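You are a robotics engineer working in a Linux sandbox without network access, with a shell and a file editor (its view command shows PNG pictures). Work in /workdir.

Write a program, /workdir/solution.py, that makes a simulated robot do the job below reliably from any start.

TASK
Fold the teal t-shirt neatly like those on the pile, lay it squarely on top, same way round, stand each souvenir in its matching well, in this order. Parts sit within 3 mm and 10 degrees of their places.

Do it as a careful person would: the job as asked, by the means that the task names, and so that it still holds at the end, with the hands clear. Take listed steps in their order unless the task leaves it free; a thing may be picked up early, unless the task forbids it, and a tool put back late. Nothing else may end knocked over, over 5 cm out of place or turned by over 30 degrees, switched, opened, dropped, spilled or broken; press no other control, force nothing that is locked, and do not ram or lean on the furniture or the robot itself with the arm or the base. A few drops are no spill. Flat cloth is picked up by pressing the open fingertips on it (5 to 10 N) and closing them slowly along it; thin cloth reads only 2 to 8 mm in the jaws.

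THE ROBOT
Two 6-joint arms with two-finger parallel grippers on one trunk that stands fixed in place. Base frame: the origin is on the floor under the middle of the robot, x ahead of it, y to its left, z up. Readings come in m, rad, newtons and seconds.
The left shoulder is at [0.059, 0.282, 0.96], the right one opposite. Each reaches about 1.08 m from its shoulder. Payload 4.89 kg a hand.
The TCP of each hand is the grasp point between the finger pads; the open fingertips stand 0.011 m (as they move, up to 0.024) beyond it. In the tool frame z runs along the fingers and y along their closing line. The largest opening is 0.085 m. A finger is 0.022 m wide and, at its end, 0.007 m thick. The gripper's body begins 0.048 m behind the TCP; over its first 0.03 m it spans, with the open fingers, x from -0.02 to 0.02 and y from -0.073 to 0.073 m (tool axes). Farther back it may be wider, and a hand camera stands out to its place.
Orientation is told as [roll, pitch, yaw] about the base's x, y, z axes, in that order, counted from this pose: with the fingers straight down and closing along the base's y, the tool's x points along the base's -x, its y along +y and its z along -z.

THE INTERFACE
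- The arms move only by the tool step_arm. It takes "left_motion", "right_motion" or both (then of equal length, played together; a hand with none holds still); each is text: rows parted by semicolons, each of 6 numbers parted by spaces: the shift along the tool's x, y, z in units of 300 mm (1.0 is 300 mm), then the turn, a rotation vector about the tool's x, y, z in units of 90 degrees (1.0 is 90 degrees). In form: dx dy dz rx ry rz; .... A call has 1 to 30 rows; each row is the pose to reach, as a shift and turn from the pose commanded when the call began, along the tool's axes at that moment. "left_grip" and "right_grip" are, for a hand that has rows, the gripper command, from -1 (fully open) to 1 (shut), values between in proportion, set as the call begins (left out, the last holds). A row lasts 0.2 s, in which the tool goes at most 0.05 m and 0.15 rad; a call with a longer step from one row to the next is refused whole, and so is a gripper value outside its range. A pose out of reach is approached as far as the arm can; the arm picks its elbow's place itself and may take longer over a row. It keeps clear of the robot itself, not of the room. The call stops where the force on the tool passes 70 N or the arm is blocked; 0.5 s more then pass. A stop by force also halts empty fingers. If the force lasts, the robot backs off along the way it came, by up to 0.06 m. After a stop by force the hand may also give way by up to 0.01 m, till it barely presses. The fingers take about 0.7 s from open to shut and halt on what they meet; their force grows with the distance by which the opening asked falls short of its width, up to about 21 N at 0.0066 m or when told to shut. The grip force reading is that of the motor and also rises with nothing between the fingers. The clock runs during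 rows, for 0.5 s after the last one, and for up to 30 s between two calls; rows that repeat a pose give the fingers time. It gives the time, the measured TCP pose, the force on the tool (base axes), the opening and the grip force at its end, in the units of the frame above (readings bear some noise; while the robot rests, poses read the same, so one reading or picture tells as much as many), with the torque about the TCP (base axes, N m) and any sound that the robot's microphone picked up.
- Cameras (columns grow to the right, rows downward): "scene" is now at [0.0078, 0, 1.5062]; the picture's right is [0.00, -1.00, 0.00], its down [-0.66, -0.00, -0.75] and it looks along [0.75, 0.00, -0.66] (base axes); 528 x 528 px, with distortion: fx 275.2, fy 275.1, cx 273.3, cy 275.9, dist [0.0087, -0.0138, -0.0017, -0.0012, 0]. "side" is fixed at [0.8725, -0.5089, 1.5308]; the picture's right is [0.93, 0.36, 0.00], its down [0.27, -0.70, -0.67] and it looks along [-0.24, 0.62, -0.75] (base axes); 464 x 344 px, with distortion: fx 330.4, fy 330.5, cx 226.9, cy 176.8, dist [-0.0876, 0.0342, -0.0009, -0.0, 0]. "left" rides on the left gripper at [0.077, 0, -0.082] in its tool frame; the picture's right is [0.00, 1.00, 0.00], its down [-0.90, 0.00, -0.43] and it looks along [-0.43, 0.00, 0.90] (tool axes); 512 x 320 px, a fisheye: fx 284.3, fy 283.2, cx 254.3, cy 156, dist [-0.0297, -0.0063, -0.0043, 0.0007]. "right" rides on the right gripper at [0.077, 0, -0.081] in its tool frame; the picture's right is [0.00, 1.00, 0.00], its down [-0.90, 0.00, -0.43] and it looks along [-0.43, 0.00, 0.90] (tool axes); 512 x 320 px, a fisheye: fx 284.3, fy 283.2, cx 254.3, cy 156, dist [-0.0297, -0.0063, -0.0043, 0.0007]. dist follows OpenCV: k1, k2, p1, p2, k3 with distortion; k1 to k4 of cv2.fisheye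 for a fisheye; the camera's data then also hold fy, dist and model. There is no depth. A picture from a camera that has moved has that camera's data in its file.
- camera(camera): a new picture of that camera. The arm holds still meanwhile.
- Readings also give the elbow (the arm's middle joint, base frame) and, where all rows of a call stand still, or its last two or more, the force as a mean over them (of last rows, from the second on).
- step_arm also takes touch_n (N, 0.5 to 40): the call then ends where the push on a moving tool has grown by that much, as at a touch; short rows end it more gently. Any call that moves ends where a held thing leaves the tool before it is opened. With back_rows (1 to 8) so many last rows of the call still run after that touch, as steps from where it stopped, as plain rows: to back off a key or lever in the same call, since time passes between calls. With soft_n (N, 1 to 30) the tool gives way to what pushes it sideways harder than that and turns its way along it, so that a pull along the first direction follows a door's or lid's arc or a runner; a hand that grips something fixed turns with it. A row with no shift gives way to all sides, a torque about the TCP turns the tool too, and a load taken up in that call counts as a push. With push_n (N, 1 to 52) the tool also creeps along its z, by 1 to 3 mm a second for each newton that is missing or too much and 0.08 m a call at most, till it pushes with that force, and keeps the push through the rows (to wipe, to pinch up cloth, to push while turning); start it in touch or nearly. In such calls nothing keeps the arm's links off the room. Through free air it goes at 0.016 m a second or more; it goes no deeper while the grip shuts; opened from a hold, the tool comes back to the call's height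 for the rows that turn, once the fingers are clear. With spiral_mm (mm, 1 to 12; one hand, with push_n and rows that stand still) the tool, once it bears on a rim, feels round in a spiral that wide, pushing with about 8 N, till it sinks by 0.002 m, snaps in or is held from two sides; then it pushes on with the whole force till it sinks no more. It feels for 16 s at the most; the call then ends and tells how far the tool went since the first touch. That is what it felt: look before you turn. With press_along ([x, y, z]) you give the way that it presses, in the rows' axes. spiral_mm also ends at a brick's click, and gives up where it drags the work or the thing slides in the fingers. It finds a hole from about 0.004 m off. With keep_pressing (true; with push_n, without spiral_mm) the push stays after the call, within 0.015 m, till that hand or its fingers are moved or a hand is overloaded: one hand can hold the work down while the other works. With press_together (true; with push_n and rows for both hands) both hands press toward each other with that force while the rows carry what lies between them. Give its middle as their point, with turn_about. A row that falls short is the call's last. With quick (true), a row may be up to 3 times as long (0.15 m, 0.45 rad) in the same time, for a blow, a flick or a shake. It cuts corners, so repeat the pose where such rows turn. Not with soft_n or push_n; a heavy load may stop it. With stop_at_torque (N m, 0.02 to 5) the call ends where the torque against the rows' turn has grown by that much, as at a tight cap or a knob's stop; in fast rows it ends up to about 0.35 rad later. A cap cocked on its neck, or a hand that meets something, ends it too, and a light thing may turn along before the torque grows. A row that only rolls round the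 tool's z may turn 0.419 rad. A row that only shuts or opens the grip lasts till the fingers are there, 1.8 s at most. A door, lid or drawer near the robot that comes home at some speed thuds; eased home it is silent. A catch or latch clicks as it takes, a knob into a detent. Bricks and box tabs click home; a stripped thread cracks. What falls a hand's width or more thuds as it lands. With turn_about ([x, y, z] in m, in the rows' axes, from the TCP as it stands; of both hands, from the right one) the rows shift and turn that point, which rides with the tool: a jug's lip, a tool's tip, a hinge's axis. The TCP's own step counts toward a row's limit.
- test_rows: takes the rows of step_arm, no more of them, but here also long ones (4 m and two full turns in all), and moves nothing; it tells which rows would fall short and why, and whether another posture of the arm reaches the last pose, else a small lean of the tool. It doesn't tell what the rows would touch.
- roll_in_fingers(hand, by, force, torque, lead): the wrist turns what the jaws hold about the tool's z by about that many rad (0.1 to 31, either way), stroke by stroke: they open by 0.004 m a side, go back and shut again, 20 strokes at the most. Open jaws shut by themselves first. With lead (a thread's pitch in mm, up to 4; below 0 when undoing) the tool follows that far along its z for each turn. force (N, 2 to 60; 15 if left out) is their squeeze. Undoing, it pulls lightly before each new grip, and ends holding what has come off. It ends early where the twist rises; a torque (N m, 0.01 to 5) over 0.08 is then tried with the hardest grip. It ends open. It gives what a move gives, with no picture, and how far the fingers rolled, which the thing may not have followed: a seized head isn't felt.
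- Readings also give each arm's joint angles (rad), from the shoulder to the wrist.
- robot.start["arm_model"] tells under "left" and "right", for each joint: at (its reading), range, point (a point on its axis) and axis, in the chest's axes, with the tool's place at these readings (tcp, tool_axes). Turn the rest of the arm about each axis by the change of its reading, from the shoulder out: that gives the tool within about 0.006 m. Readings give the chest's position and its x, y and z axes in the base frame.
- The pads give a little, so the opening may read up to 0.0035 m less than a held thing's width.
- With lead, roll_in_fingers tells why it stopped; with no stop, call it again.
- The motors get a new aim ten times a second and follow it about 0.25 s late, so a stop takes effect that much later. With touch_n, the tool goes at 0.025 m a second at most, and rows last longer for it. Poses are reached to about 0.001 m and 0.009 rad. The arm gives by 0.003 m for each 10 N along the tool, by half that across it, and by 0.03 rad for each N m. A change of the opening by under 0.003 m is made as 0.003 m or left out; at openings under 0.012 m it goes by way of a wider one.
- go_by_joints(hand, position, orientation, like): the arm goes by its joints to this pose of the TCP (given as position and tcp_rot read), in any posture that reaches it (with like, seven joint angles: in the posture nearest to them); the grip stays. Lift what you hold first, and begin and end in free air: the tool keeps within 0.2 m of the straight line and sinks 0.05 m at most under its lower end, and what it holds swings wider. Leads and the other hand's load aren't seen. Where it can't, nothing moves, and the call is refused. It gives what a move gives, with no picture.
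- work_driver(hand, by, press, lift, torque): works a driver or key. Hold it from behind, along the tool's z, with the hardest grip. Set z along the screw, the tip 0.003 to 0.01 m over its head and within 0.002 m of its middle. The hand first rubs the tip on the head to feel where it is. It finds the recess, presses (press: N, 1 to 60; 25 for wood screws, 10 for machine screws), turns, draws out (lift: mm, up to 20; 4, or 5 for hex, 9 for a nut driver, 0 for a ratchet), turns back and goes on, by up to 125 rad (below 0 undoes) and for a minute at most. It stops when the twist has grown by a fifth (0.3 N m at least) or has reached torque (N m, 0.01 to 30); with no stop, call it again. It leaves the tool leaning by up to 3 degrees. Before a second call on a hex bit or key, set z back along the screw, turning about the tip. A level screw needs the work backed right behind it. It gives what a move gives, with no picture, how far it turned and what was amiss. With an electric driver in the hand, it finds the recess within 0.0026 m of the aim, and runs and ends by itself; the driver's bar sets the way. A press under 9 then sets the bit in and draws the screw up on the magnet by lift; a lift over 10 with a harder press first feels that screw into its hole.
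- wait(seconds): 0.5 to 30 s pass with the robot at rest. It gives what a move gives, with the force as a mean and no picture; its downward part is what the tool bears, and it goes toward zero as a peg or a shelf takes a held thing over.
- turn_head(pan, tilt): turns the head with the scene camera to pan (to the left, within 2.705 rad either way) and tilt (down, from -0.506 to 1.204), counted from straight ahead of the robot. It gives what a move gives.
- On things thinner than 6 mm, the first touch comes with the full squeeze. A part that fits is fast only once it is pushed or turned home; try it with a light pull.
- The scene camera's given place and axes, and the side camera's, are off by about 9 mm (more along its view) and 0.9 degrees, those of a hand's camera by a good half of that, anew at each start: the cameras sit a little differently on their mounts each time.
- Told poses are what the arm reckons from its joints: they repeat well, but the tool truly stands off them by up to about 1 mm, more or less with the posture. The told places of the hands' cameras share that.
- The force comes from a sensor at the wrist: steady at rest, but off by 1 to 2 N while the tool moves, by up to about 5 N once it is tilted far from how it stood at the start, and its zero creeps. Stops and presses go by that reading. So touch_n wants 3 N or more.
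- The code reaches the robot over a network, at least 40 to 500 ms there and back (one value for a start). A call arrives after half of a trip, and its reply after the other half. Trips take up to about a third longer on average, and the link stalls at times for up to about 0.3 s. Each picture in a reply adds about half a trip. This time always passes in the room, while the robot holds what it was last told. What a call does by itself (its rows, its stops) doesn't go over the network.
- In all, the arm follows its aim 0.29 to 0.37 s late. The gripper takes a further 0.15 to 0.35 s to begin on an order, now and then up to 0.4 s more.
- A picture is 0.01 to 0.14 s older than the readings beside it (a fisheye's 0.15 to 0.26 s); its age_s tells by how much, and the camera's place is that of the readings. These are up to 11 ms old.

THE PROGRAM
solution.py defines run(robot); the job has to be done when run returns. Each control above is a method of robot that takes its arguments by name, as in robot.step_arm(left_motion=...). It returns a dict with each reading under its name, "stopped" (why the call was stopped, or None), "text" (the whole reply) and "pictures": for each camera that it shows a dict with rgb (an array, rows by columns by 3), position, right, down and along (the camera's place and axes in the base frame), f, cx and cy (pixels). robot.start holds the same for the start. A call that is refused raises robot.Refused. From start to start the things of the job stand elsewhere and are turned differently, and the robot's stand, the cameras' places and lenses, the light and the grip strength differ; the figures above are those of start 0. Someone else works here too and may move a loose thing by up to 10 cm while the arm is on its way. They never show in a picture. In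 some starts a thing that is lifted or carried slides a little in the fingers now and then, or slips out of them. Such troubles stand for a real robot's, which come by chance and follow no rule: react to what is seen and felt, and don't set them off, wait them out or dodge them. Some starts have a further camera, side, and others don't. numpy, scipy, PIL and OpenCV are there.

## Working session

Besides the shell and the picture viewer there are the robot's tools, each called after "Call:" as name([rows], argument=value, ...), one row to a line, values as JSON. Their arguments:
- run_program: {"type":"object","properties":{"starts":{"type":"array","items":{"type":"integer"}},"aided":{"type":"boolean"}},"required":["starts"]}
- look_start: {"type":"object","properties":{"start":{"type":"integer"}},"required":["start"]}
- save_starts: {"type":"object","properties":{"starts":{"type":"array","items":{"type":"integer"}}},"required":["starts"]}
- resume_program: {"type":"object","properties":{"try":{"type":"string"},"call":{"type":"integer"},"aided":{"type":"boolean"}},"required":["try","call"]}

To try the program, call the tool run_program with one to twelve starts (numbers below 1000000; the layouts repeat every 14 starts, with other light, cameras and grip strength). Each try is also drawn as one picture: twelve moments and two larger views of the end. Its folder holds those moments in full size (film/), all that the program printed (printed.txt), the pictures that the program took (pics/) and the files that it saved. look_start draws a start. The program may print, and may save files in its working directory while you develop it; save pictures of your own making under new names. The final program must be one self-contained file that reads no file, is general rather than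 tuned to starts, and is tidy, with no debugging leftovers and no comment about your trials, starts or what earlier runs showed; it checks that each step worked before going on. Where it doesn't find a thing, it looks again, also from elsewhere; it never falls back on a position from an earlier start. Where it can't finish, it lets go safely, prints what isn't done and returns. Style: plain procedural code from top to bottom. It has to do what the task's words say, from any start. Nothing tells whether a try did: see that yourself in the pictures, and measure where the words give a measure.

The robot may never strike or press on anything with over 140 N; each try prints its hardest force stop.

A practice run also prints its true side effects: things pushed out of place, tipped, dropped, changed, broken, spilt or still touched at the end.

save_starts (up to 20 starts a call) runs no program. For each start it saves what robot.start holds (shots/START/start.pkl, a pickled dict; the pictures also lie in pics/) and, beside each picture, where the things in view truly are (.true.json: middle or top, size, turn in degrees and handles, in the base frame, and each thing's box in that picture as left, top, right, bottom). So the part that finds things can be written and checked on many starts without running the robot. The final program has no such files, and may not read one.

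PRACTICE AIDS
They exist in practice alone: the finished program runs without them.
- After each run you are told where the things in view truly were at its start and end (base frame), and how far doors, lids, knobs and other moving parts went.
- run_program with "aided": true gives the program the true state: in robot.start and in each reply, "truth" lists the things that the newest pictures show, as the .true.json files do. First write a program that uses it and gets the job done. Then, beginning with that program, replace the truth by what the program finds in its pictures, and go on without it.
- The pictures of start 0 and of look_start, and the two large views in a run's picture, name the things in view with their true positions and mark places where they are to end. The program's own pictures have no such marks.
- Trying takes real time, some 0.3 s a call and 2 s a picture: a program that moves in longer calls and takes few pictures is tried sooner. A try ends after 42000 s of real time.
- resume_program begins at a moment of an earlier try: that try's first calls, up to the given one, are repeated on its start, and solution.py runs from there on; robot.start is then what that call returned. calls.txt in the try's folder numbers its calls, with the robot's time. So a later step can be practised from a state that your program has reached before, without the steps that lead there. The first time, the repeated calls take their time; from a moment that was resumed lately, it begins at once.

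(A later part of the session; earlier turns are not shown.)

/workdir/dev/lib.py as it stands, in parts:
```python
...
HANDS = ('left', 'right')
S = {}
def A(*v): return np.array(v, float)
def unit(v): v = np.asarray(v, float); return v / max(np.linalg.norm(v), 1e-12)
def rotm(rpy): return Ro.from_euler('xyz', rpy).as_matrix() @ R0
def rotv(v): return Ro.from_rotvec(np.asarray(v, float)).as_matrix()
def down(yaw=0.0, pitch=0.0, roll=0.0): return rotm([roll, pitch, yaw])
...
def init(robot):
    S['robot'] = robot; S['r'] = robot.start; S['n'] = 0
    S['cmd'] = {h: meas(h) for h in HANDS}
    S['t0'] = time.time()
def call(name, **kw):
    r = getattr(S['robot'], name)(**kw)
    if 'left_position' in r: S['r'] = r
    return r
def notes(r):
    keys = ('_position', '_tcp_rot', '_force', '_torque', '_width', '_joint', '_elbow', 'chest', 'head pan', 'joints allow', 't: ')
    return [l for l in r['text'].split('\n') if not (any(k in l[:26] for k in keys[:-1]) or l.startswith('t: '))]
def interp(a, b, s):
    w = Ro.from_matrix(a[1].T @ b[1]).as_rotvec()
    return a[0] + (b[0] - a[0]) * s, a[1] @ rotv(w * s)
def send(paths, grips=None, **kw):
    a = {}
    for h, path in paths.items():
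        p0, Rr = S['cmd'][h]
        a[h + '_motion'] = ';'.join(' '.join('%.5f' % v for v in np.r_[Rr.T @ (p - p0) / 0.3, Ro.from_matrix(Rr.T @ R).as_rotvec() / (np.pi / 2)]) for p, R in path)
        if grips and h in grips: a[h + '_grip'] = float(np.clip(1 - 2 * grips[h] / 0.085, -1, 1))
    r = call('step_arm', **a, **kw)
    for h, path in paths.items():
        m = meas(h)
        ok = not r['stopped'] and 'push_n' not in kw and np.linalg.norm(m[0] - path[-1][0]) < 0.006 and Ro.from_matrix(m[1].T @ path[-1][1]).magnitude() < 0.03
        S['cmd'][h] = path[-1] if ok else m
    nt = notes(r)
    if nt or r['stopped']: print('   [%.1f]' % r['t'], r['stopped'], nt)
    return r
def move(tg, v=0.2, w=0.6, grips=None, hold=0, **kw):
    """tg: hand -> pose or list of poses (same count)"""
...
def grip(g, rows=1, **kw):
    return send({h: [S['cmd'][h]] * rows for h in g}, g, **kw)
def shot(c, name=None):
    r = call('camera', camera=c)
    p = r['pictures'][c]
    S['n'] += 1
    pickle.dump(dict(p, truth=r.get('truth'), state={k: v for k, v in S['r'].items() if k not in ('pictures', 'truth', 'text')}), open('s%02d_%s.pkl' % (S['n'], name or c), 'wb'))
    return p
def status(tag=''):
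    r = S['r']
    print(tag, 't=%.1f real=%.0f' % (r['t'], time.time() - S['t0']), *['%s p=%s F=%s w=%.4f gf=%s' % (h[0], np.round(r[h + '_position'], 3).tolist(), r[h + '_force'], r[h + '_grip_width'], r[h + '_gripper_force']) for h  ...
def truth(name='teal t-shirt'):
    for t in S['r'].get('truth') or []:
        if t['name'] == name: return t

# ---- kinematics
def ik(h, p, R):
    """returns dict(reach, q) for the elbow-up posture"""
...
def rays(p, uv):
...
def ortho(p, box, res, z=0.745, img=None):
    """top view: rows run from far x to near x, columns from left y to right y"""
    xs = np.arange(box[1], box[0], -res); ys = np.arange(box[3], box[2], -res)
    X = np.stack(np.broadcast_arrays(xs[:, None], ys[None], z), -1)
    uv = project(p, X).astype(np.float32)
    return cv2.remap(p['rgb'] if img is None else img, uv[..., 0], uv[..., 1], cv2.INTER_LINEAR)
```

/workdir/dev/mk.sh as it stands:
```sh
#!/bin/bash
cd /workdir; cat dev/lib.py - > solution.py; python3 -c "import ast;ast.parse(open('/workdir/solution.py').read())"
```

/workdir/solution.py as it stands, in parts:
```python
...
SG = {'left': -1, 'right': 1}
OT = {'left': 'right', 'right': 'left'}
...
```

```bash
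cd /workdir; python3 - <<'EOF'
s=open('dev/lib.py').read()
s=s.replace("def A(*v)","_LOG = []\ndef log(*a):\n    with open('log.txt', 'a') as f: print('[%.1f]' % S['r']['t'], *[np.round(x, 4).tolist() if isinstance(x, (np.ndarray, float, np.floating)) else x for x in a], file=f)\nSG = {'left': -1, 'right': 1}\nOT = {'left': 'right', 'right': 'left'}\nTABLE = 0.74\ndef A(*v)")
s=s.replace("keys = ('_position',","keys = ('_mean force', '_position',")
s=s.replace("print('   [%.1f]' % r['t'], r['stopped'], nt)","log('   !!', (r['stopped'] or '')[:110], [x[:150] for x in nt if x != r['stopped']])")
s=s.replace("print(tag, 't=%.1f real=%.0f' % (r['t'], time.time() - S['t0']), *[","log(tag, 'real=%.0f' % (time.time() - S['t0']), *[")
s=s.replace("'s%02d_%s.pkl' % (S['n'], name or c), 'wb'))","'s%03d_%s.pkl' % (S['n'], (name + '_' if name else '') + c), 'wb'))\n    S['truth'] = {**S.get('truth', {}), **{t['name']: t for t in (r.get('truth') or [])[::-1]}}")
s=s.replace("    S['t0'] = time.time()","    S['t0'] = time.time(); S['truth'] = {t['name']: t for t in (robot.start.get('truth') or [])[::-1]}")
a=s.index("def truth("); b=s.index("# ---- kinematics")
s=s[:a]+"def truth(name='teal t-shirt'): return S['truth'].get(name)\n\n"+s[b:]
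s+='''
def heading(a): return A(np.cos(a), np.sin(a), 0)
def feasible(h, p, R, dmax=0.805):
    d, q = ik(h, p, R)
    return 0.2 < d < dmax and -1.05 < q[3] < 4.65 and 0.3 < q[4] < 2.84 and abs(q[5]) < 2.98
def route(h, a, b):
    """midpoint so that the wrist does not roll through its end stop"""
    m = interp(a, b, 0.5)
    q = [ik(h, *interp(a, b, s))[1][5] for s in np.linspace(0, 1, 12)]
    if np.abs(np.diff(q)).max() > 2.0: m = (m[0], m[1] @ rotv([0, 0, np.pi]))
    return [m, b]
def ceiling(h, p, R, z):
    """p raised toward height z as far as the arm reaches"""
    for zz in np.arange(z, p[2], -0.01):
        if ik(h, A(p[0], p[1], zz), R)[0] < 0.808: return A(p[0], p[1], zz)
    return np.array(p, float)
def teal(rgb):
    r, g, b = cv2.split(cv2.GaussianBlur(rgb.astype(np.float32), (0, 0), 0.7))
    return (r < 0.72 * g - 1) & (b > 0.72 * g) & (b < 1.12 * g) & (r < 0.66 * b + 3) & (g > 14)
def yellow(rgb):
    r, g, b = cv2.split(cv2.GaussianBlur(rgb.astype(np.float32), (0, 0), 0.7))
    return (g > 0.76 * r) & (g < 1.02 * r) & (b < 0.74 * g) & (g > 70)
def table_edges(p):
    box, res = (0.4, 1.0, -0.5, 0.8), 0.004
    m = cv2.morphologyEx(ortho(p, box, res, TABLE, yellow(p['rgb']).astype(np.uint8)), cv2.MORPH_OPEN, np.ones((3, 3), np.uint8)) > 0
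    xs = np.arange(box[1], box[0], -res); ys = np.arange(box[3], box[2], -res)
    near = np.median([xs[m[:, j]].min() for j in np.where(np.abs(ys) < 0.25)[0] if m[:, j].any()]) + 0.012
    left = np.percentile([ys[m[i]].max() for i in np.where((xs > 0.62) & (xs < 0.9))[0] if m[i].any()], 60)
    return near, left
'''
open('dev/lib.py','w').write(s)
EOF
cat > dev/clear0.py <<'EOF'

# ---- aided clearing
SOUV = {'cube': dict(r=0.018, h=0.025, sides=(0.025, 0.025), tips=0.011), 'house': dict(r=0.022, h=0.036, sides=(0.036, 0.024), tips=0.012),
        'tower': dict(r=0.0115, h=0.054, sides=(0.016, 0.016), tips=0.030), 'pawn': dict(r=0.014, h=0.044, dia=0.02, tips=0.024),
        'vase': dict(r=0.013, h=0.046, dia=0.026, tips=0.014)}
def tipz(w): return 0.024 - 0.013 * (w / 0.085) ** 2
def hand_points(w):
    pts = []
    for s in (-1, 1):
        for z, out, half in ((tipz(w), 0.007, 0.011), (0.005, 0.009, 0.011), (-0.012, 0.013, 0.011), (-0.025, 0.03, 0.015), (-0.045, 0.04, 0.02)):
            pts += [(x, s * (w / 2 + y), z) for x in (-half, 0, half) for y in (0, out / 2, out)]
    pts += [(x, y, -0.06) for x in (-0.035, 0, 0.035) for y in (-0.04, 0, 0.04)]
    pts += [(0.077 + x, y, -0.082 + z) for x, z in ((-0.018, 0.012), (0.018, -0.006), (0.005, -0.035), (0, 0.003)) for y in (-0.02, 0, 0.02)]
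    return np.array(pts)
def room(p, R, w, obstacles):
    P = p + hand_points(w) @ R.T
    best = 0.02 if P[-12:, 2].min() > TABLE + 0.006 else -0.02
    for x, y, r, top in obstacles:
        best = min(best, np.maximum(np.hypot(P[:, 0] - x, P[:, 1] - y) - r, P[:, 2] - top).min())
    return best
def obstacles(W, skip):
    obs = [(t[0], t[1], SOUV[n]['r'], TABLE + SOUV[n]['h']) for n, t in W.items() if n in SOUV and n != skip]
    if skip != 'stand':
        x, y, a = W['stand']
        obs += [(*(A(x, y, 0) + heading(a) * i + heading(a + np.pi / 2) * j)[:2], 0.027, TABLE + 0.014) for i in (-0.024, 0.024) for j in (-0.048, 0, 0.048)]
    return obs
def grasps(name, t):
    if name == 'stand':
        for e in (-1, 1):
            for f in (0, np.pi):
                for tilt in np.radians([0, -12, 12, -24, 24]):
                    R = down(t[2] + f, tilt)
                    tip = A(t[0], t[1], TABLE + 0.0085 + 0.011 * abs(np.sin(tilt))) + heading(t[2] + np.pi / 2) * e * 0.0425
                    yield tip - R[:, 2] * tipz(0.06), R, 0.059, 0.07, abs(tilt)
        return
    s = SOUV[name]
    opts = [(t[2] + k * np.pi / 2, s['sides'][1 - k % 2]) for k in range(4)] if 'sides' in s else [(a, s['dia']) for a in np.arange(0, 6.28, np.pi / 12)]
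    for yaw, w in opts:
        for tilt in np.radians([0, -12, 12, -24, 24, -35, 35, -45, 45, 52]):
            R = down(yaw, tilt)
            c = A(t[0], t[1], TABLE + s['tips'] + 0.011 * abs(np.sin(tilt)) + 0.010 * np.cos(tilt))
            yield c - R[:, 2] * (tipz(w) - 0.010), R, w, max(w, 2 * s['r'] if 'dia' in s else 0) + 0.016, abs(tilt)
def travel(h, p, R, z=0.86, **kw):
    a = S['cmd'][h]
    up = (ceiling(h, *a, z), a[1]); top = (ceiling(h, p, R, z), R)
    return move({h: [up] + route(h, up, top) + [(p, R)]}, v=0.3, w=1.2, quick=True, **kw)
REST = {'left': (A(0.5, 0.42, 1.05), down(0)), 'right': (A(0.5, -0.45, 1.05), down(0))}
def relocate(W, name, spots, hands=HANDS):
    t = W[name]; obs = obstacles(W, name); best = None
    for h in hands:
        for p, R, w, wo, tilt in grasps(name, t):
            if not feasible(h, p + A(0, 0, 0.04), R, 0.812): continue
            c0 = room(p, R, wo, obs)
            for x, y, cost in spots:
                q = p + A(x - t[0], y - t[1], 0)
                if not feasible(h, q + A(0, 0, 0.04), R): continue
                c = min(c0, room(q, R, wo, obs), 0.008)
                score = c * 200 - tilt - 0.15 * abs(ik(h, p, R)[1][5]) - cost
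                if best is None or score > best[0]: best = (score, h, p, R, w, wo, q, x, y, c)
                if c >= min(c0, 0.008): break
    return best
def carry(W, name, plan):
    _, h, p, R, w, wo, q, x, y, c = plan
    log('carry', name, h, p, np.degrees(Ro.from_matrix(R @ R0).as_euler('xyz')), '->', x, y, 'room', c)
    if np.linalg.norm(S['cmd'][OT[h]][0] - REST[OT[h]][0]) > 0.05: travel(OT[h], *REST[OT[h]])
    travel(h, ceiling(h, p, R, p[2] + 0.06), R, grips={h: wo}); shot(h, 'hover_' + name)
    move({h: (p, R)}, v=0.15)
    grip({h: 0}, rows=4); status('grasp'); shot(h, 'held_' + name)
    move({h: [(ceiling(h, p, R, p[2] + 0.062), R), (ceiling(h, q, R, q[2] + 0.062), R), (q + A(0, 0, 0.015), R), (q + A(0, 0, 0.005), R), (q, R)]}, v=0.22); status('placed')
    grip({h: wo}, rows=2)
    W[name] = (x, y, W[name][2])
    return h
def clear(near, left, y0=-0.04):
    W = {n.split()[-1]: (t['centre'][0], t['centre'][1], np.radians(t['yaw'])) for n, t in S['truth'].items() if 'souvenir' in n}
    S['home'] = W['stand']; line = y0 + 0.31
    def free(name, x, y, gap): return all(np.hypot(x - t[0], y - t[1]) > gap + (0.065 if n == 'stand' else 0) for n, t in W.items() if n != name)
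    def spots(name):
        t = W[name]
        if name == 'stand':
            c = [(x, y) for x in np.arange(0.66, 1.02, 0.02) for y in np.arange(line + 0.05, left - 0.05, 0.02) if free(name, x, y, 0.115)]
            return sorted([(x, y, np.hypot(x - 0.95, y - line - 0.08)) for x, y in c], key=lambda s: s[2])
        c = [(x, y) for x in np.arange(near + 0.06, 0.93, 0.02) for y in np.arange(line + 0.02, left - 0.04, 0.02) if free(name, x, y, 0.062)]
        return sorted([(x, y, np.hypot(x - t[0], y - t[1]) * 0.5 + 2 * max(0, x - 0.78)) for x, y in c], key=lambda s: s[2])[:25]
    for _ in range(9):
        todo = [n for n in W if W[n][1] < line + (0.045 if n == 'stand' else 0)]
        if not todo: break
        plans = {}
        for n in todo:
            b = relocate(W, n, spots(n), ('left',))
            if b is None:
                mid = sorted([(x, y, np.hypot(x - 0.8, y)) for x in np.arange(0.65, 0.95, 0.03) for y in np.arange(-0.1, 0.15, 0.03) if free(n, x, y, 0.06)], key=lambda s: s[2])
                b = relocate(W, n, mid, ('right',))
            if b is not None: plans[n] = b
        if not plans: log('no plan', todo); break
        n = max(plans, key=lambda n: plans[n][-1] * 200 + (0.1 if n == 'stand' else 0) + W[n][1] * 0.1)
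        carry(W, n, plans[n])
    return W
EOF
cat > dev/cloth0.py <<'EOF'

# ---- cloth, partly aided
def corners(tag=''):
    p = shot('scene', tag); t = truth()
    log('corners', tag, t['own_corners'], 'neck', t['neck'], 'open', t['lies_open'])
    return np.array(t['own_corners'] + [t['neck']]), p
def held(h): return S['r'][h + '_grip_width'] > 0.0008
def lowest_ray(p, top):
    m = cv2.morphologyEx(teal(p['rgb']).astype(np.uint8), cv2.MORPH_OPEN, np.ones((3, 3), np.uint8))
    v, u = np.nonzero(m)
    d = rays(p, np.c_[u, v]); o = p['position']
    hd = np.hypot(d[:, 0], d[:, 1]); s = ((top[:2] - o[:2]) @ d[:, :2].T) / hd ** 2
    X = o + d * s[:, None]
    ok = (s > 0) & (np.hypot(*(X[:, :2] - top[:2]).T) < 0.16) & (X[:, 2] < top[2])
    k = np.zeros_like(m); k[v[ok], u[ok]] = 1
    n, lab, st, _ = cv2.connectedComponentsWithStats(k)
    if n < 2: return None
    ok = lab[v, u] == 1 + np.argmax(st[1:, 4])
    low = ok & (X[:, 2] < X[ok, 2].min() + 0.012)
    return o, unit(d[low].mean(0)), X[low].mean(0)
def meet(rs):
    M = sum(np.eye(3) - np.outer(d, d) for o, d, _ in rs); b = sum((np.eye(3) - np.outer(d, d)) @ o for o, d, _ in rs)
    return np.linalg.solve(M, b)
def take_lowest(h):
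    top = S['cmd'][OT[h]][0]
    C, p = corners('hang')
    r0 = lowest_ray(p, top); z = max(r0[2][2], 0.95)
    Ra, R = down(SG[h] * 1.35, -1.25), down(SG[h] * 0.6, -1.25)
    move({h: (A(top[0], top[1], z) - Ra[:, 2] * 0.2, Ra)}, v=0.3, w=1.0, quick=True, grips={h: 0.085})
    r1 = lowest_ray(shot(h, 'tipa'), top); z = r1[2][2]
    move({h: (A(top[0], top[1], z) - R[:, 2] * 0.18, R)}, v=0.24, w=0.72)
    r2 = lowest_ray(shot(h, 'tipb'), top)
    C, p = corners('hang2'); i = int(np.argmin(C[:4, 2]))
    P = meet([r1, r2]); log('tip', P, 'true', i, C[i], 'err', P - C[i])
    if np.linalg.norm(P - C[i]) > 0.03: P = C[i] + A(0, 0, 0.005)
    Q = P + A(0, 0, 0.008) + R[:, 2] * 0.0
    move({h: [(Q - R[:, 2] * 0.09, R), (Q, R)]}, v=0.2)
    shot(h, 'tipc')
    grip({h: 0}, rows=5); status('air grasp')
    if not held(h): raise RuntimeError('missed tip')
    return i, top[2] - Q[2]
def hand_over(h, z):
    o = OT[h]; zz = 1.27
    move({h: (A(0.62, -0.04 * SG[h], zz), down(SG[h] * 0.8, -0.6)), o: (A(0.62, -0.2 * SG[o], zz), down(SG[o] * 0.8, -0.5))}, v=0.24, w=0.72)
    move({h: [S['cmd'][h]] * 4 + [(A(0.6, 0, z), down(SG[h] * 0.7, -1.1))], o: [S['cmd'][o]] * 4 + [(A(0.5, -0.33 * SG[o], 1.1), down(SG[o] * 1.0, -1.0))]}, v=0.24, grips={o: 0.085})
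def lean(h, p, yaw, least=0.0):
    for t in np.radians(np.arange(0, 80, 4)):
        if t >= least and feasible(h, p + A(0, 0, 0.01), down(yaw, -t), 0.8): return down(yaw, -t)
    return down(yaw, -1.2)
def pinch(tg, opening=0.045, push=7, mode='push'):
    """tg: hand -> (point on table, yaw)"""
    poses = {}
    for h, (P, yaw) in tg.items():
        R = lean(h, A(P[0], P[1], 0.8), yaw); t = np.arccos(-R[2, 2])
        poses[h] = (A(P[0], P[1], TABLE + 0.002 + 0.011 * np.sin(t)) - R[:, 2] * tipz(opening), R)
    way = {}
    for h, (p, R) in poses.items():
        a = S['cmd'][h]; up = (ceiling(h, *a, 0.85), a[1]); top = (ceiling(h, p, R, 0.85), R)
        way[h] = [up] + route(h, up, top) + [(p + A(0, 0, 0.03), R)]
    move(way, v=0.3, w=1.0, quick=True, grips={h: opening for h in tg})
    for h in tg: shot(h, 'prepinch')
    if mode == 'push':
        move(poses, v=0.1); status('down')
        grip({h: 0 for h in tg}, rows=5, push_n=push)
    else:
        move({h: (p - A(0, 0, 0.001), R) for h, (p, R) in poses.items()}, v=0.1); status('down')
        grip({h: 0 for h in tg}, rows=6)
    status('pinched ' + mode)
    for h in tg: shot(h, 'pinched')
    move({h: (S['cmd'][h][0] + A(0, 0, 0.03), None) for h in tg}, v=0.15); status('raised')
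    for h in tg: shot(h, 'raised')
    if not all(held(h) for h in tg): raise RuntimeError('missed pinch')
def both(x, z, w, yaw, pitch, y0=-0.04):
    return {h: (A(x, y0 - SG[h] * w / 2, z), down(SG[h] * yaw, pitch)) for h in HANDS}
def chain(*steps): return {h: [s[h] for s in steps] for h in HANDS}
def wrap_half(a): return (a + np.pi / 2) % np.pi - np.pi / 2
def pinch_yaw(h, P, inward, along=False):
    """yaw that closes along (or across) the inward direction"""
    a = np.arctan2(inward[1], inward[0]) + (0 if along else np.pi / 2)
    rad = np.arctan2(P[1] + 0.42 * SG[h], P[0] - 0.06)
    return rad + wrap_half(a - rad)
EOF
cat > dev/exp1.py <<'EOF'
VAR = {0: ('tent', 'push', 0.045, False), 1: ('sleeve', 'push', 0.045, False), 2: ('tent', 'pos', 0.045, False), 3: ('sleeve', 'pos', 0.045, False), 4: ('tent', 'push', 0.045, True),
       5: ('sleeve', 'push', 0.045, True), 6: ('tent', 'push', 0.06, False), 7: ('shoulder', 'push', 0.06, False), 8: ('tent', 'pos', 0.03, False), 9: ('sleeve', 'push', 0.03, False), 10: ('shoulder', 'pos', 0.045, True), 11: ('tent', 'pos', 0.06, True)}
LP = [0.5346, 0.6668, 0.5821, 0.556, 0.683, 0.5193, 0.5957, 0.5092, 0.6646, 0.629, 0.5397, 0.6048]
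def lay(w, length, away, near):
    x0, x1 = (near + 0.0, near + length) if away else (near + length, near + 0.0)
    mid = lambda s: both(x0 + (x1 - x0) * s, TABLE + 0.025 + length * (1 - s), w, 0.5, -1.2 + 0.9 * s if not away else -0.6)
    move(chain(both(x0, TABLE + length + 0.06, w, 0.5, -1.25 if not away else -0.7)), v=0.2, hold=5)
    corners('hanging'); status('hanging')
    move(chain(mid(0), mid(0.5), mid(1)), v=0.24); status('laid')
    grip({h: 0.06 for h in HANDS}, rows=3)
    move({h: [(ceiling(h, *S['cmd'][h], 0.86), None), (A(0.72, -SG[h] * 0.3 - 0.04, 1.08), down(SG[h] * 0.5, -0.1))] for h in HANDS}, v=0.3, w=1.0, quick=True)
    C, p = corners('laid'); shot('left', 'laid'); shot('right', 'laid')
    return C
def run(robot):
    init(robot)
    k = int(np.argmin(np.abs(np.array(LP) - robot.start['left_position'][0]))); var, mode, opening, across = VAR[k]
    print(k, VAR[k])
    try: job(robot, var, mode, opening, across)
    except Exception as e:
        import traceback; log(traceback.format_exc()); print('FAILED', repr(e))
def job(robot, var, mode, opening, across):
    near, left = table_edges(robot.start['pictures']['scene']); log('table', near, left)
    move({h: (A(0.72, -SG[h] * 0.25 + 0.03 * (h == 'left') - 0.2 * (h == 'right'), 1.0), down(0)) for h in HANDS}, v=0.3, w=1, quick=True)
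    shot('left', 'survey'); shot('right', 'survey')
    move({'left': (A(0.74, 0.03, 0.98), down(-0.2, -0.1))}, v=0.3, w=1, quick=True); shot('left', 'survey')
    clear(near, left)
    travel('left', A(0.6, 0.35, 1.0), down(0))
    call('turn_head', pan=0, tilt=0.6)
    C, p = corners('cleared'); c = np.array(truth()['centre']); P = c + (C[3] - c) * 0.3
    R = lean('right', A(P[0], P[1], 0.85), 0.1)
    travel('right', A(P[0], P[1], 0.86), R, grips={'right': 0.06}); shot('right', 'heap')
    move({'right': (A(P[0], P[1], 0.778), R)}, v=0.15); status('down')
    grip({'right': 0}, rows=6); status('heap')
    if not held('right'): raise RuntimeError('missed heap')
    move({'right': [(A(P[0] - 0.04, P[1], 0.95), down(0.3, -0.6)), (A(0.66, -0.1, 1.25), down(0.6, -0.9)), (A(0.6, 0, 1.4), down(0.7, -0.9))], 'left': [(None, None), (None, None), (A(0.5, 0.33, 1.1), down(-1.0, -1.0))]}, v=0.24)
    i, d = take_lowest('left')
    hand_over('left', 1.55)
    j, L = take_lowest('right'); log('pair', i, j, L)
    w = L + 0.03
    move(both(0.75, 1.15, w, 1.0, -0.6), v=0.24, hold=3); status('stretched')
    C, p = corners('diag'); shot('left', 'diag'); shot('right', 'diag')
    if {i, j} not in ({0, 2}, {1, 3}): raise RuntimeError('not diagonal')
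    hemh = 'left' if i < 2 else 'right'; a = min(i, j); b = 1 - a; s2 = 5 - max(i, j)
    if var == 'tent':
        e = np.sign(C[s2, 0] - C[b, 0]); hB = 1.15 - C[b, 2]; log('side', e, hB)
        x0 = 0.85 if e > 0 else 0.7
        move(chain(both(x0, 1.12, w, 1.0, -0.6), both(x0, TABLE + 0.32, w, 1.0, -0.6), both(x0 - e * 0.08, TABLE + hB + 0.03, w, 1.0, -0.6), both(x0 - e * 0.14, TABLE + hB + 0.015, w, 1.0, -0.6)), v=0.2)
        corners('tent'); shot('left', 'tent')
        move(chain(both(x0 - e * 0.14, TABLE + hB - 0.015, w, 1.0, -0.6), both(x0 - e * 0.14 + e * (hB - 0.05), TABLE + 0.04, w, 0.8, -0.5)), v=0.2)
        o = OT[hemh]
        grip({o: 0.06}, rows=3); move({o: (ceiling(o, *S['cmd'][o], 0.95), None)}, v=0.24)
        C, p = corners('tentlaid'); shot(o, 'tentlaid')
        inward = unit((unit((C[a] - C[b]) * [1, 1, 0]) + unit((S['cmd'][o][0] - C[b]) * [1, 1, 0])))
        P = C[b] + inward * (0.012 if not across else 0.025)
        pinch({o: (P, pinch_yaw(o, P, inward, across))}, opening, mode=mode)
        right_has = a if hemh == 'right' else b
    else:
        move(chain(both(0.62, 1.12, w, 1.0, -0.6), both(0.62, TABLE + 0.31, w, 1.0, -0.6), both(0.9, TABLE + 0.035, w, 0.6, -0.3)), v=0.2)
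        keep = OT[hemh] if var == 'sleeve' else None
        rel = [h for h in HANDS if h != keep]
        grip({h: 0.06 for h in rel}, rows=3); move({h: (A(0.72, S['cmd'][h][0][1], 1.0), None) for h in rel}, v=0.24)
        C, p = corners('diaglaid'); shot(hemh, 'diaglaid')
        if var == 'sleeve':
            inward = unit(unit((C[4] - C[s2]) * [1, 1, 0]) + unit((C[a] - C[s2]) * [1, 1, 0]) * 0.6)
            P = C[s2] + inward * (0.012 if not across else 0.025)
            pinch({hemh: (P, pinch_yaw(hemh, P, inward, across))}, opening, mode=mode); w = 0.5
        else:
            tg = {}
            for h, s in ((hemh, s2), (OT[hemh], max(i, j))):
                inward = unit((C[a] + C[b]) / 2 * [1, 1, 0] - C[4] * [1, 1, 0]); inward = unit((C[a] - C[4]) * [1, 1, 0])
                P = C[4] + (C[s] - C[4]) * 0.6
                tg[h] = (P, pinch_yaw(h, P, inward, across))
            pinch(tg, opening, mode=mode); w = np.linalg.norm((tg['left'][0] - tg['right'][0])[:2]) - 0.005
        move(chain(both(0.75, 1.0, w, 0.7, -0.5)), v=0.24)
        C = lay(w, 0.36 if var == 'sleeve' else 0.4, True, near + 0.04)
        tg = {}
        for h, n in ((('left', 0), ('right', 1)) if C[0, 1] > C[1, 1] else (('left', 1), ('right', 0))):
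            inward = unit(unit((C[1 - n] - C[n]) * [1, 1, 0]) + unit((C[4] - (C[0] + C[1]) / 2) * [1, 1, 0]))
            P = C[n] + inward * (0.012 if not across else 0.025)
            tg[h] = (P, pinch_yaw(h, P, inward, across))
            if h == 'right': right_has = n
        pinch(tg, opening, mode=mode)
    log('right has', right_has)
    move(chain(both(0.75, 1.05, 0.28, 0.6, -0.5), both(0.8, 1.28, 0.295, 0.6, -1.0)), v=0.24, hold=3); corners('hemhem'); status('hemhem')
    C = lay(0.295, 0.46, False, near + 0.02)
    print('done')
EOF
cat dev/clear0.py dev/cloth0.py dev/exp1.py | dev/mk.sh
cat > dev/fake.py <<'EOF'
"""Kinematic stand-in for the robot: checks rows and reach only."""
import sys, pickle, json, numpy as np, importlib.util, os
from scipy.spatial.transform import Rotation as Ro
def load(path='/workdir/solution.py'):
    sp=importlib.util.spec_from_file_location('sol',path); m=importlib.util.module_from_spec(sp); sp.loader.exec_module(m); return m
class Fake:
    class Refused(Exception): pass
    def __init__(s,m,k):
        s.m=m; s.start=pickle.load(open(f'/workdir/shots/{k}/start.pkl','rb')); s.start['truth']=json.load(open(f'/workdir/shots/{k}/pics/000_scene.true.json'))['things']
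        s.r=dict(s.start); s.r['text']=''; s.pose={h:(np.array(s.start[h+'_position']),m.rotm(s.start[h+'_tcp_rot'])) for h in('left','right')}; s.bad=[]
    def step_arm(s,**kw):
        r=dict(s.r); n=0
        for h in('left','right'):
            if h+'_motion' not in kw: continue
            rows=np.array([[float(x) for x in row.split()] for row in kw[h+'_motion'].split(';')]); n=len(rows); assert n<=30
            p0,R0=s.pose[h]; last=(p0,R0); k=3 if kw.get('quick') else 1
            for row in rows:
                p=p0+R0@row[:3]*0.3; R=R0@Ro.from_rotvec(row[3:]*np.pi/2).as_matrix()
                assert np.linalg.norm(p-last[0])<=0.0501*k and Ro.from_matrix(last[1].T@R).magnitude()<=0.1501*k,(h,row)
                last=(p,R); d,q=s.m.ik(h,p,R)
                if d>0.8165 or abs(q[5])>3.04 or not 0.1<q[4]<3.0 or not -1.15<q[3]<4.76: s.bad.append((round(r['t'],1),h,np.round(p,3).tolist(),round(d,3),np.round(q,2).tolist()))
            s.pose[h]=last; r[h+'_position']=last[0].tolist(); r[h+'_tcp_rot']=Ro.from_matrix(last[1]@s.m.R0).as_euler('xyz').tolist()
            if h+'_grip' in kw: r[h+'_grip_width']=max(0.003,(1-kw[h+'_grip'])/2*0.085)
        r['t']=r['t']+n*0.2+0.7; s.r=r; return r
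    def turn_head(s,**k): return s.r
    def camera(s,camera): return dict(pictures=s.start['pictures'],truth=s.start['truth'])
EOF
mkdir -p /tmp/f; cd /tmp/f; python3 - <<'EOF'
import sys,os,time; sys.path.insert(0,'/workdir/dev')
from fake import *
for k in range(14):
    m=load(); f=Fake(m,k); m.init(f); open('log.txt','w').close(); t=time.time()
    near,left=m.table_edges(f.start['pictures']['scene'])
    W=m.clear(near,left)
    print(k,round(near,3),round(left,3),'t',round(f.r['t']),'cpu',round(time.time()-t,1),f.bad[:2])
    for l in open('log.txt'):
        if ('carry' in l and k in(1,7,11,12)) or 'no plan' in l: print('   ',l.strip())
EOF
```

```text
0 0.576 0.616 t 49 cpu 1.1 []
1 0.6 0.572 t 75 cpu 1.0 []
    [0.0] carry stand left [0.8506, 0.21, 0.766] [0.0, 0.0, -54.0] -> 0.94 0.34 room 0.008
    [10.4] carry cube left [0.729, 0.234, 0.7739] [0.0, 0.0, -15.0] -> 0.72 0.29 room 0.008
    [18.5] carry pawn left [0.821, 0.095, 0.7873] [0.0, 0.0, -15.0] -> 0.78 0.31 room 0.008
    [27.2] carry house right [1.0204, -0.0041, 0.7751] [0.0, -45.0, 22.0] -> 0.83 0.05 room 0.008
    [39.8] carry house left [0.83, 0.05, 0.7737] [0.0, 0.0, 22.0] -> 0.66 0.31 room 0.008
    [53.8] carry vase left [0.749, -0.033, 0.7768] [0.0, 0.0, -30.0] -> 0.74 0.37 room 0.008
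    [63.9] carry tower left [0.764, -0.145, 0.7935] [0.0, 0.0, -23.0] -> 0.68 0.39 room 0.008
2 0.552 0.504 t 59 cpu 0.9 []
3 0.556 0.488 t 59 cpu 1.0 []
4 0.548 0.584 t 49 cpu 0.6 []
5 0.572 0.6 t 56 cpu 1.3 []
6 0.576 0.608 t 47 cpu 1.0 []
7 0.576 0.464 t 60 cpu 0.8 []
    [0.0] carry stand left [0.852, 0.0574, 0.766] [0.0, 0.0, -81.0] -> 0.94 0.34 room 0.008
    [11.6] carry tower left [0.738, 0.204, 0.7935] [0.0, 0.0, -46.0] -> 0.736 0.29 room 0.008
    [19.7] carry house left [0.684, 0.149, 0.7737] [0.0, 0.0, 7.0] -> 0.656 0.29 room 0.008
    [28.2] carry cube left [0.727, 0.041, 0.7739] [0.0, 0.0, -26.0] -> 0.716 0.35 room 0.008
    [37.9] carry vase left [0.753, -0.107, 0.7768] [0.0, 0.0, -30.0] -> 0.636 0.35 room 0.008
    [48.6] carry pawn left [0.8593, -0.1903, 0.7897] [0.0, -24.0, -30.0] -> 0.776 0.37 room 0.008
8 0.548 0.596 t 36 cpu 0.7 []
9 0.572 0.682 t 29 cpu 0.1 []
10 0.564 0.508 t 59 cpu 1.0 []
11 0.564 0.424 t 79 cpu 0.8 []
    [0.0] carry stand left [0.8179, -0.0917, 0.7679] [0.0, -12.0, -65.0] -> 0.94 0.34 room 0.008
    [12.2] carry vase left [0.806, 0.099, 0.7768] [0.0, 0.0, -15.0] -> 0.764 0.29 room 0.008
    [21.3] carry pawn left [0.664, 0.009, 0.7873] [0.0, 0.0, -30.0] -> 0.664 0.29 room 0.008
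    [30.8] carry cube right [1.0157, 0.0012, 0.775] [-0.0, -45.0, 25.0] -> 0.8 -0.01 room 0.008
    [43.6] carry cube left [0.8, -0.01, 0.7739] [0.0, 0.0, -65.0] -> 0.744 0.35 room 0.008
    [57.4] carry tower left [0.612, -0.113, 0.7935] [0.0, 0.0, -46.0] -> 0.624 0.35 room 0.008
    [68.5] carry house left [0.732, -0.113, 0.7737] [0.0, 0.0, -5.0] -> 0.684 0.37 room 0.008
12 0.576 0.616 t 57 cpu 1.0 []
    [0.0] carry stand left [0.8933, 0.167, 0.766] [0.0, 0.0, -39.0] -> 0.94 0.34 room 0.008
    [11.4] carry house left [0.647, 0.21, 0.7737] [0.0, 0.0, -54.0] -> 0.656 0.29 room 0.008
    [19.9] carry vase left [0.755, 0.185, 0.7768] [0.0, 0.0, -15.0] -> 0.756 0.29 room 0.008
    [28.2] carry cube left [0.681, 0.136, 0.7739] [0.0, 0.0, -98.0] -> 0.676 0.35 room 0.008
    [37.7] carry tower left [0.702, 0.182, 0.7935] [0.0, 0.0, 7.0] -> 0.776 0.35 room 0.008
    [47.2] carry pawn left [0.876, 0.046, 0.7873] [0.0, 0.0, -15.0] -> 0.756 0.41 room 0.008
13 0.556 0.628 t 55 cpu 0.8 []
```

```bash
cd /tmp/f; python3 - <<'EOF'
import sys,os,time; sys.path.insert(0,'/workdir/dev')
from fake import *
for k in (0,1,7):
    m=load(); f=Fake(m,k); open('log.txt','w').close()
    st={'n':0}
    def corners(tag=''):
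        y=-0.04
        C={'cleared':[[.8,-.2,.74]]*5,
           'hang2':[[.6,0,1.2],[.6,0,1.2],[.62,0.03,1.08],[.6,0,1.2],[.6,0,1.2]] if st['n']==0 else [[.6,-.03,1.03],[.6,0,1.2],[.6,0,1.5],[.6,0,1.1],[.6,0,1.2]],
           'diag':[[.75,-.31,1.14],[.725,-.07,.95],[.75,.23,1.14],[.78,-.14,.84],[.79,.12,.95]],
           'tentlaid':[[.86,-.31,.77],[.68,-.07,.742],[.86,.23,.75],[.85,-.14,.74],[.85,.12,.75]],
           'diaglaid':[[.9,-.31,.77],[.71,-.07,.742],[.9,.23,.75],[.59,-.14,.74],[.7,.12,.75]],
           'laid':[[.6,.12,.74],[.6,-.2,.742],[.95,-.3,.75],[.95,.22,.74],[.9,0,.75]]}.get(tag,[[.6,0,1.1]]*5)
        if tag=='hang2': st['n']+=1
        return np.array(C,float),None
    m.corners=corners; m.lowest_ray=lambda p,top:(0,0,np.array([.6,0,1.05])); m.meet=lambda r:np.zeros(3)
    m.run(f); print(f.r['t'],len(f.bad)); [print('  ',b) for b in f.bad[::3][:8]]
    if 'Traceback' in open('log.txt').read(): os.system('tail -12 log.txt')
EOF
```

```text
0 ('tent', 'push', 0.045, False)
done
114.5000000000001 6
   (104.3, 'left', [1.056, 0.108, 1.26], np.float64(0.825), [0.09, 1.22, 0.0, 2.44, 1.18, -0.14])
   (104.3, 'left', [1.056, 0.108, 1.26], np.float64(0.825), [0.09, 1.22, 0.0, 2.44, 1.18, -0.14])
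1 ('sleeve', 'push', 0.045, False)
done
162.8999999999999 15
   (152.5, 'left', [1.045, 0.107, 1.262], np.float64(0.818), [0.08, 1.2, 0.0, 2.39, 1.17, -0.16])
   (152.5, 'left', [1.08, 0.107, 1.26], np.float64(0.847), [0.08, 1.23, 0.0, 2.45, 1.18, -0.14])
   (152.5, 'left', [1.08, 0.107, 1.26], np.float64(0.847), [0.08, 1.23, 0.0, 2.45, 1.18, -0.14])
   (152.5, 'right', [1.08, -0.188, 1.26], np.float64(0.831), [-0.01, 1.22, 0.0, 2.43, 1.09, -0.18])
   (152.5, 'right', [1.08, -0.188, 1.26], np.float64(0.831), [-0.01, 1.22, 0.0, 2.43, 1.09, -0.18])
7 ('shoulder', 'push', 0.06, False)
done
146.4 6
   (136.2, 'left', [1.056, 0.107, 1.26], np.float64(0.825), [0.09, 1.22, 0.0, 2.44, 1.18, -0.14])
   (136.2, 'left', [1.056, 0.107, 1.26], np.float64(0.825), [0.09, 1.22, 0.0, 2.44, 1.18, -0.14])
```

```bash
cd /workdir; python3 - <<'EOF'
s=open('dev/exp1.py').read()
s=s.replace("else (near + length, near + 0.0)","else (min(near + length, 1.02), min(near + length, 1.02) - length)")
s=s.replace("-1.2 + 0.9 * s if","-1.3 + 1.0 * s if").replace("-1.25 if not away","-1.35 if not away")
open('dev/exp1.py','w').write(s)
EOF
cat dev/clear0.py dev/cloth0.py dev/exp1.py | dev/mk.sh
```

```text
(no output)
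```

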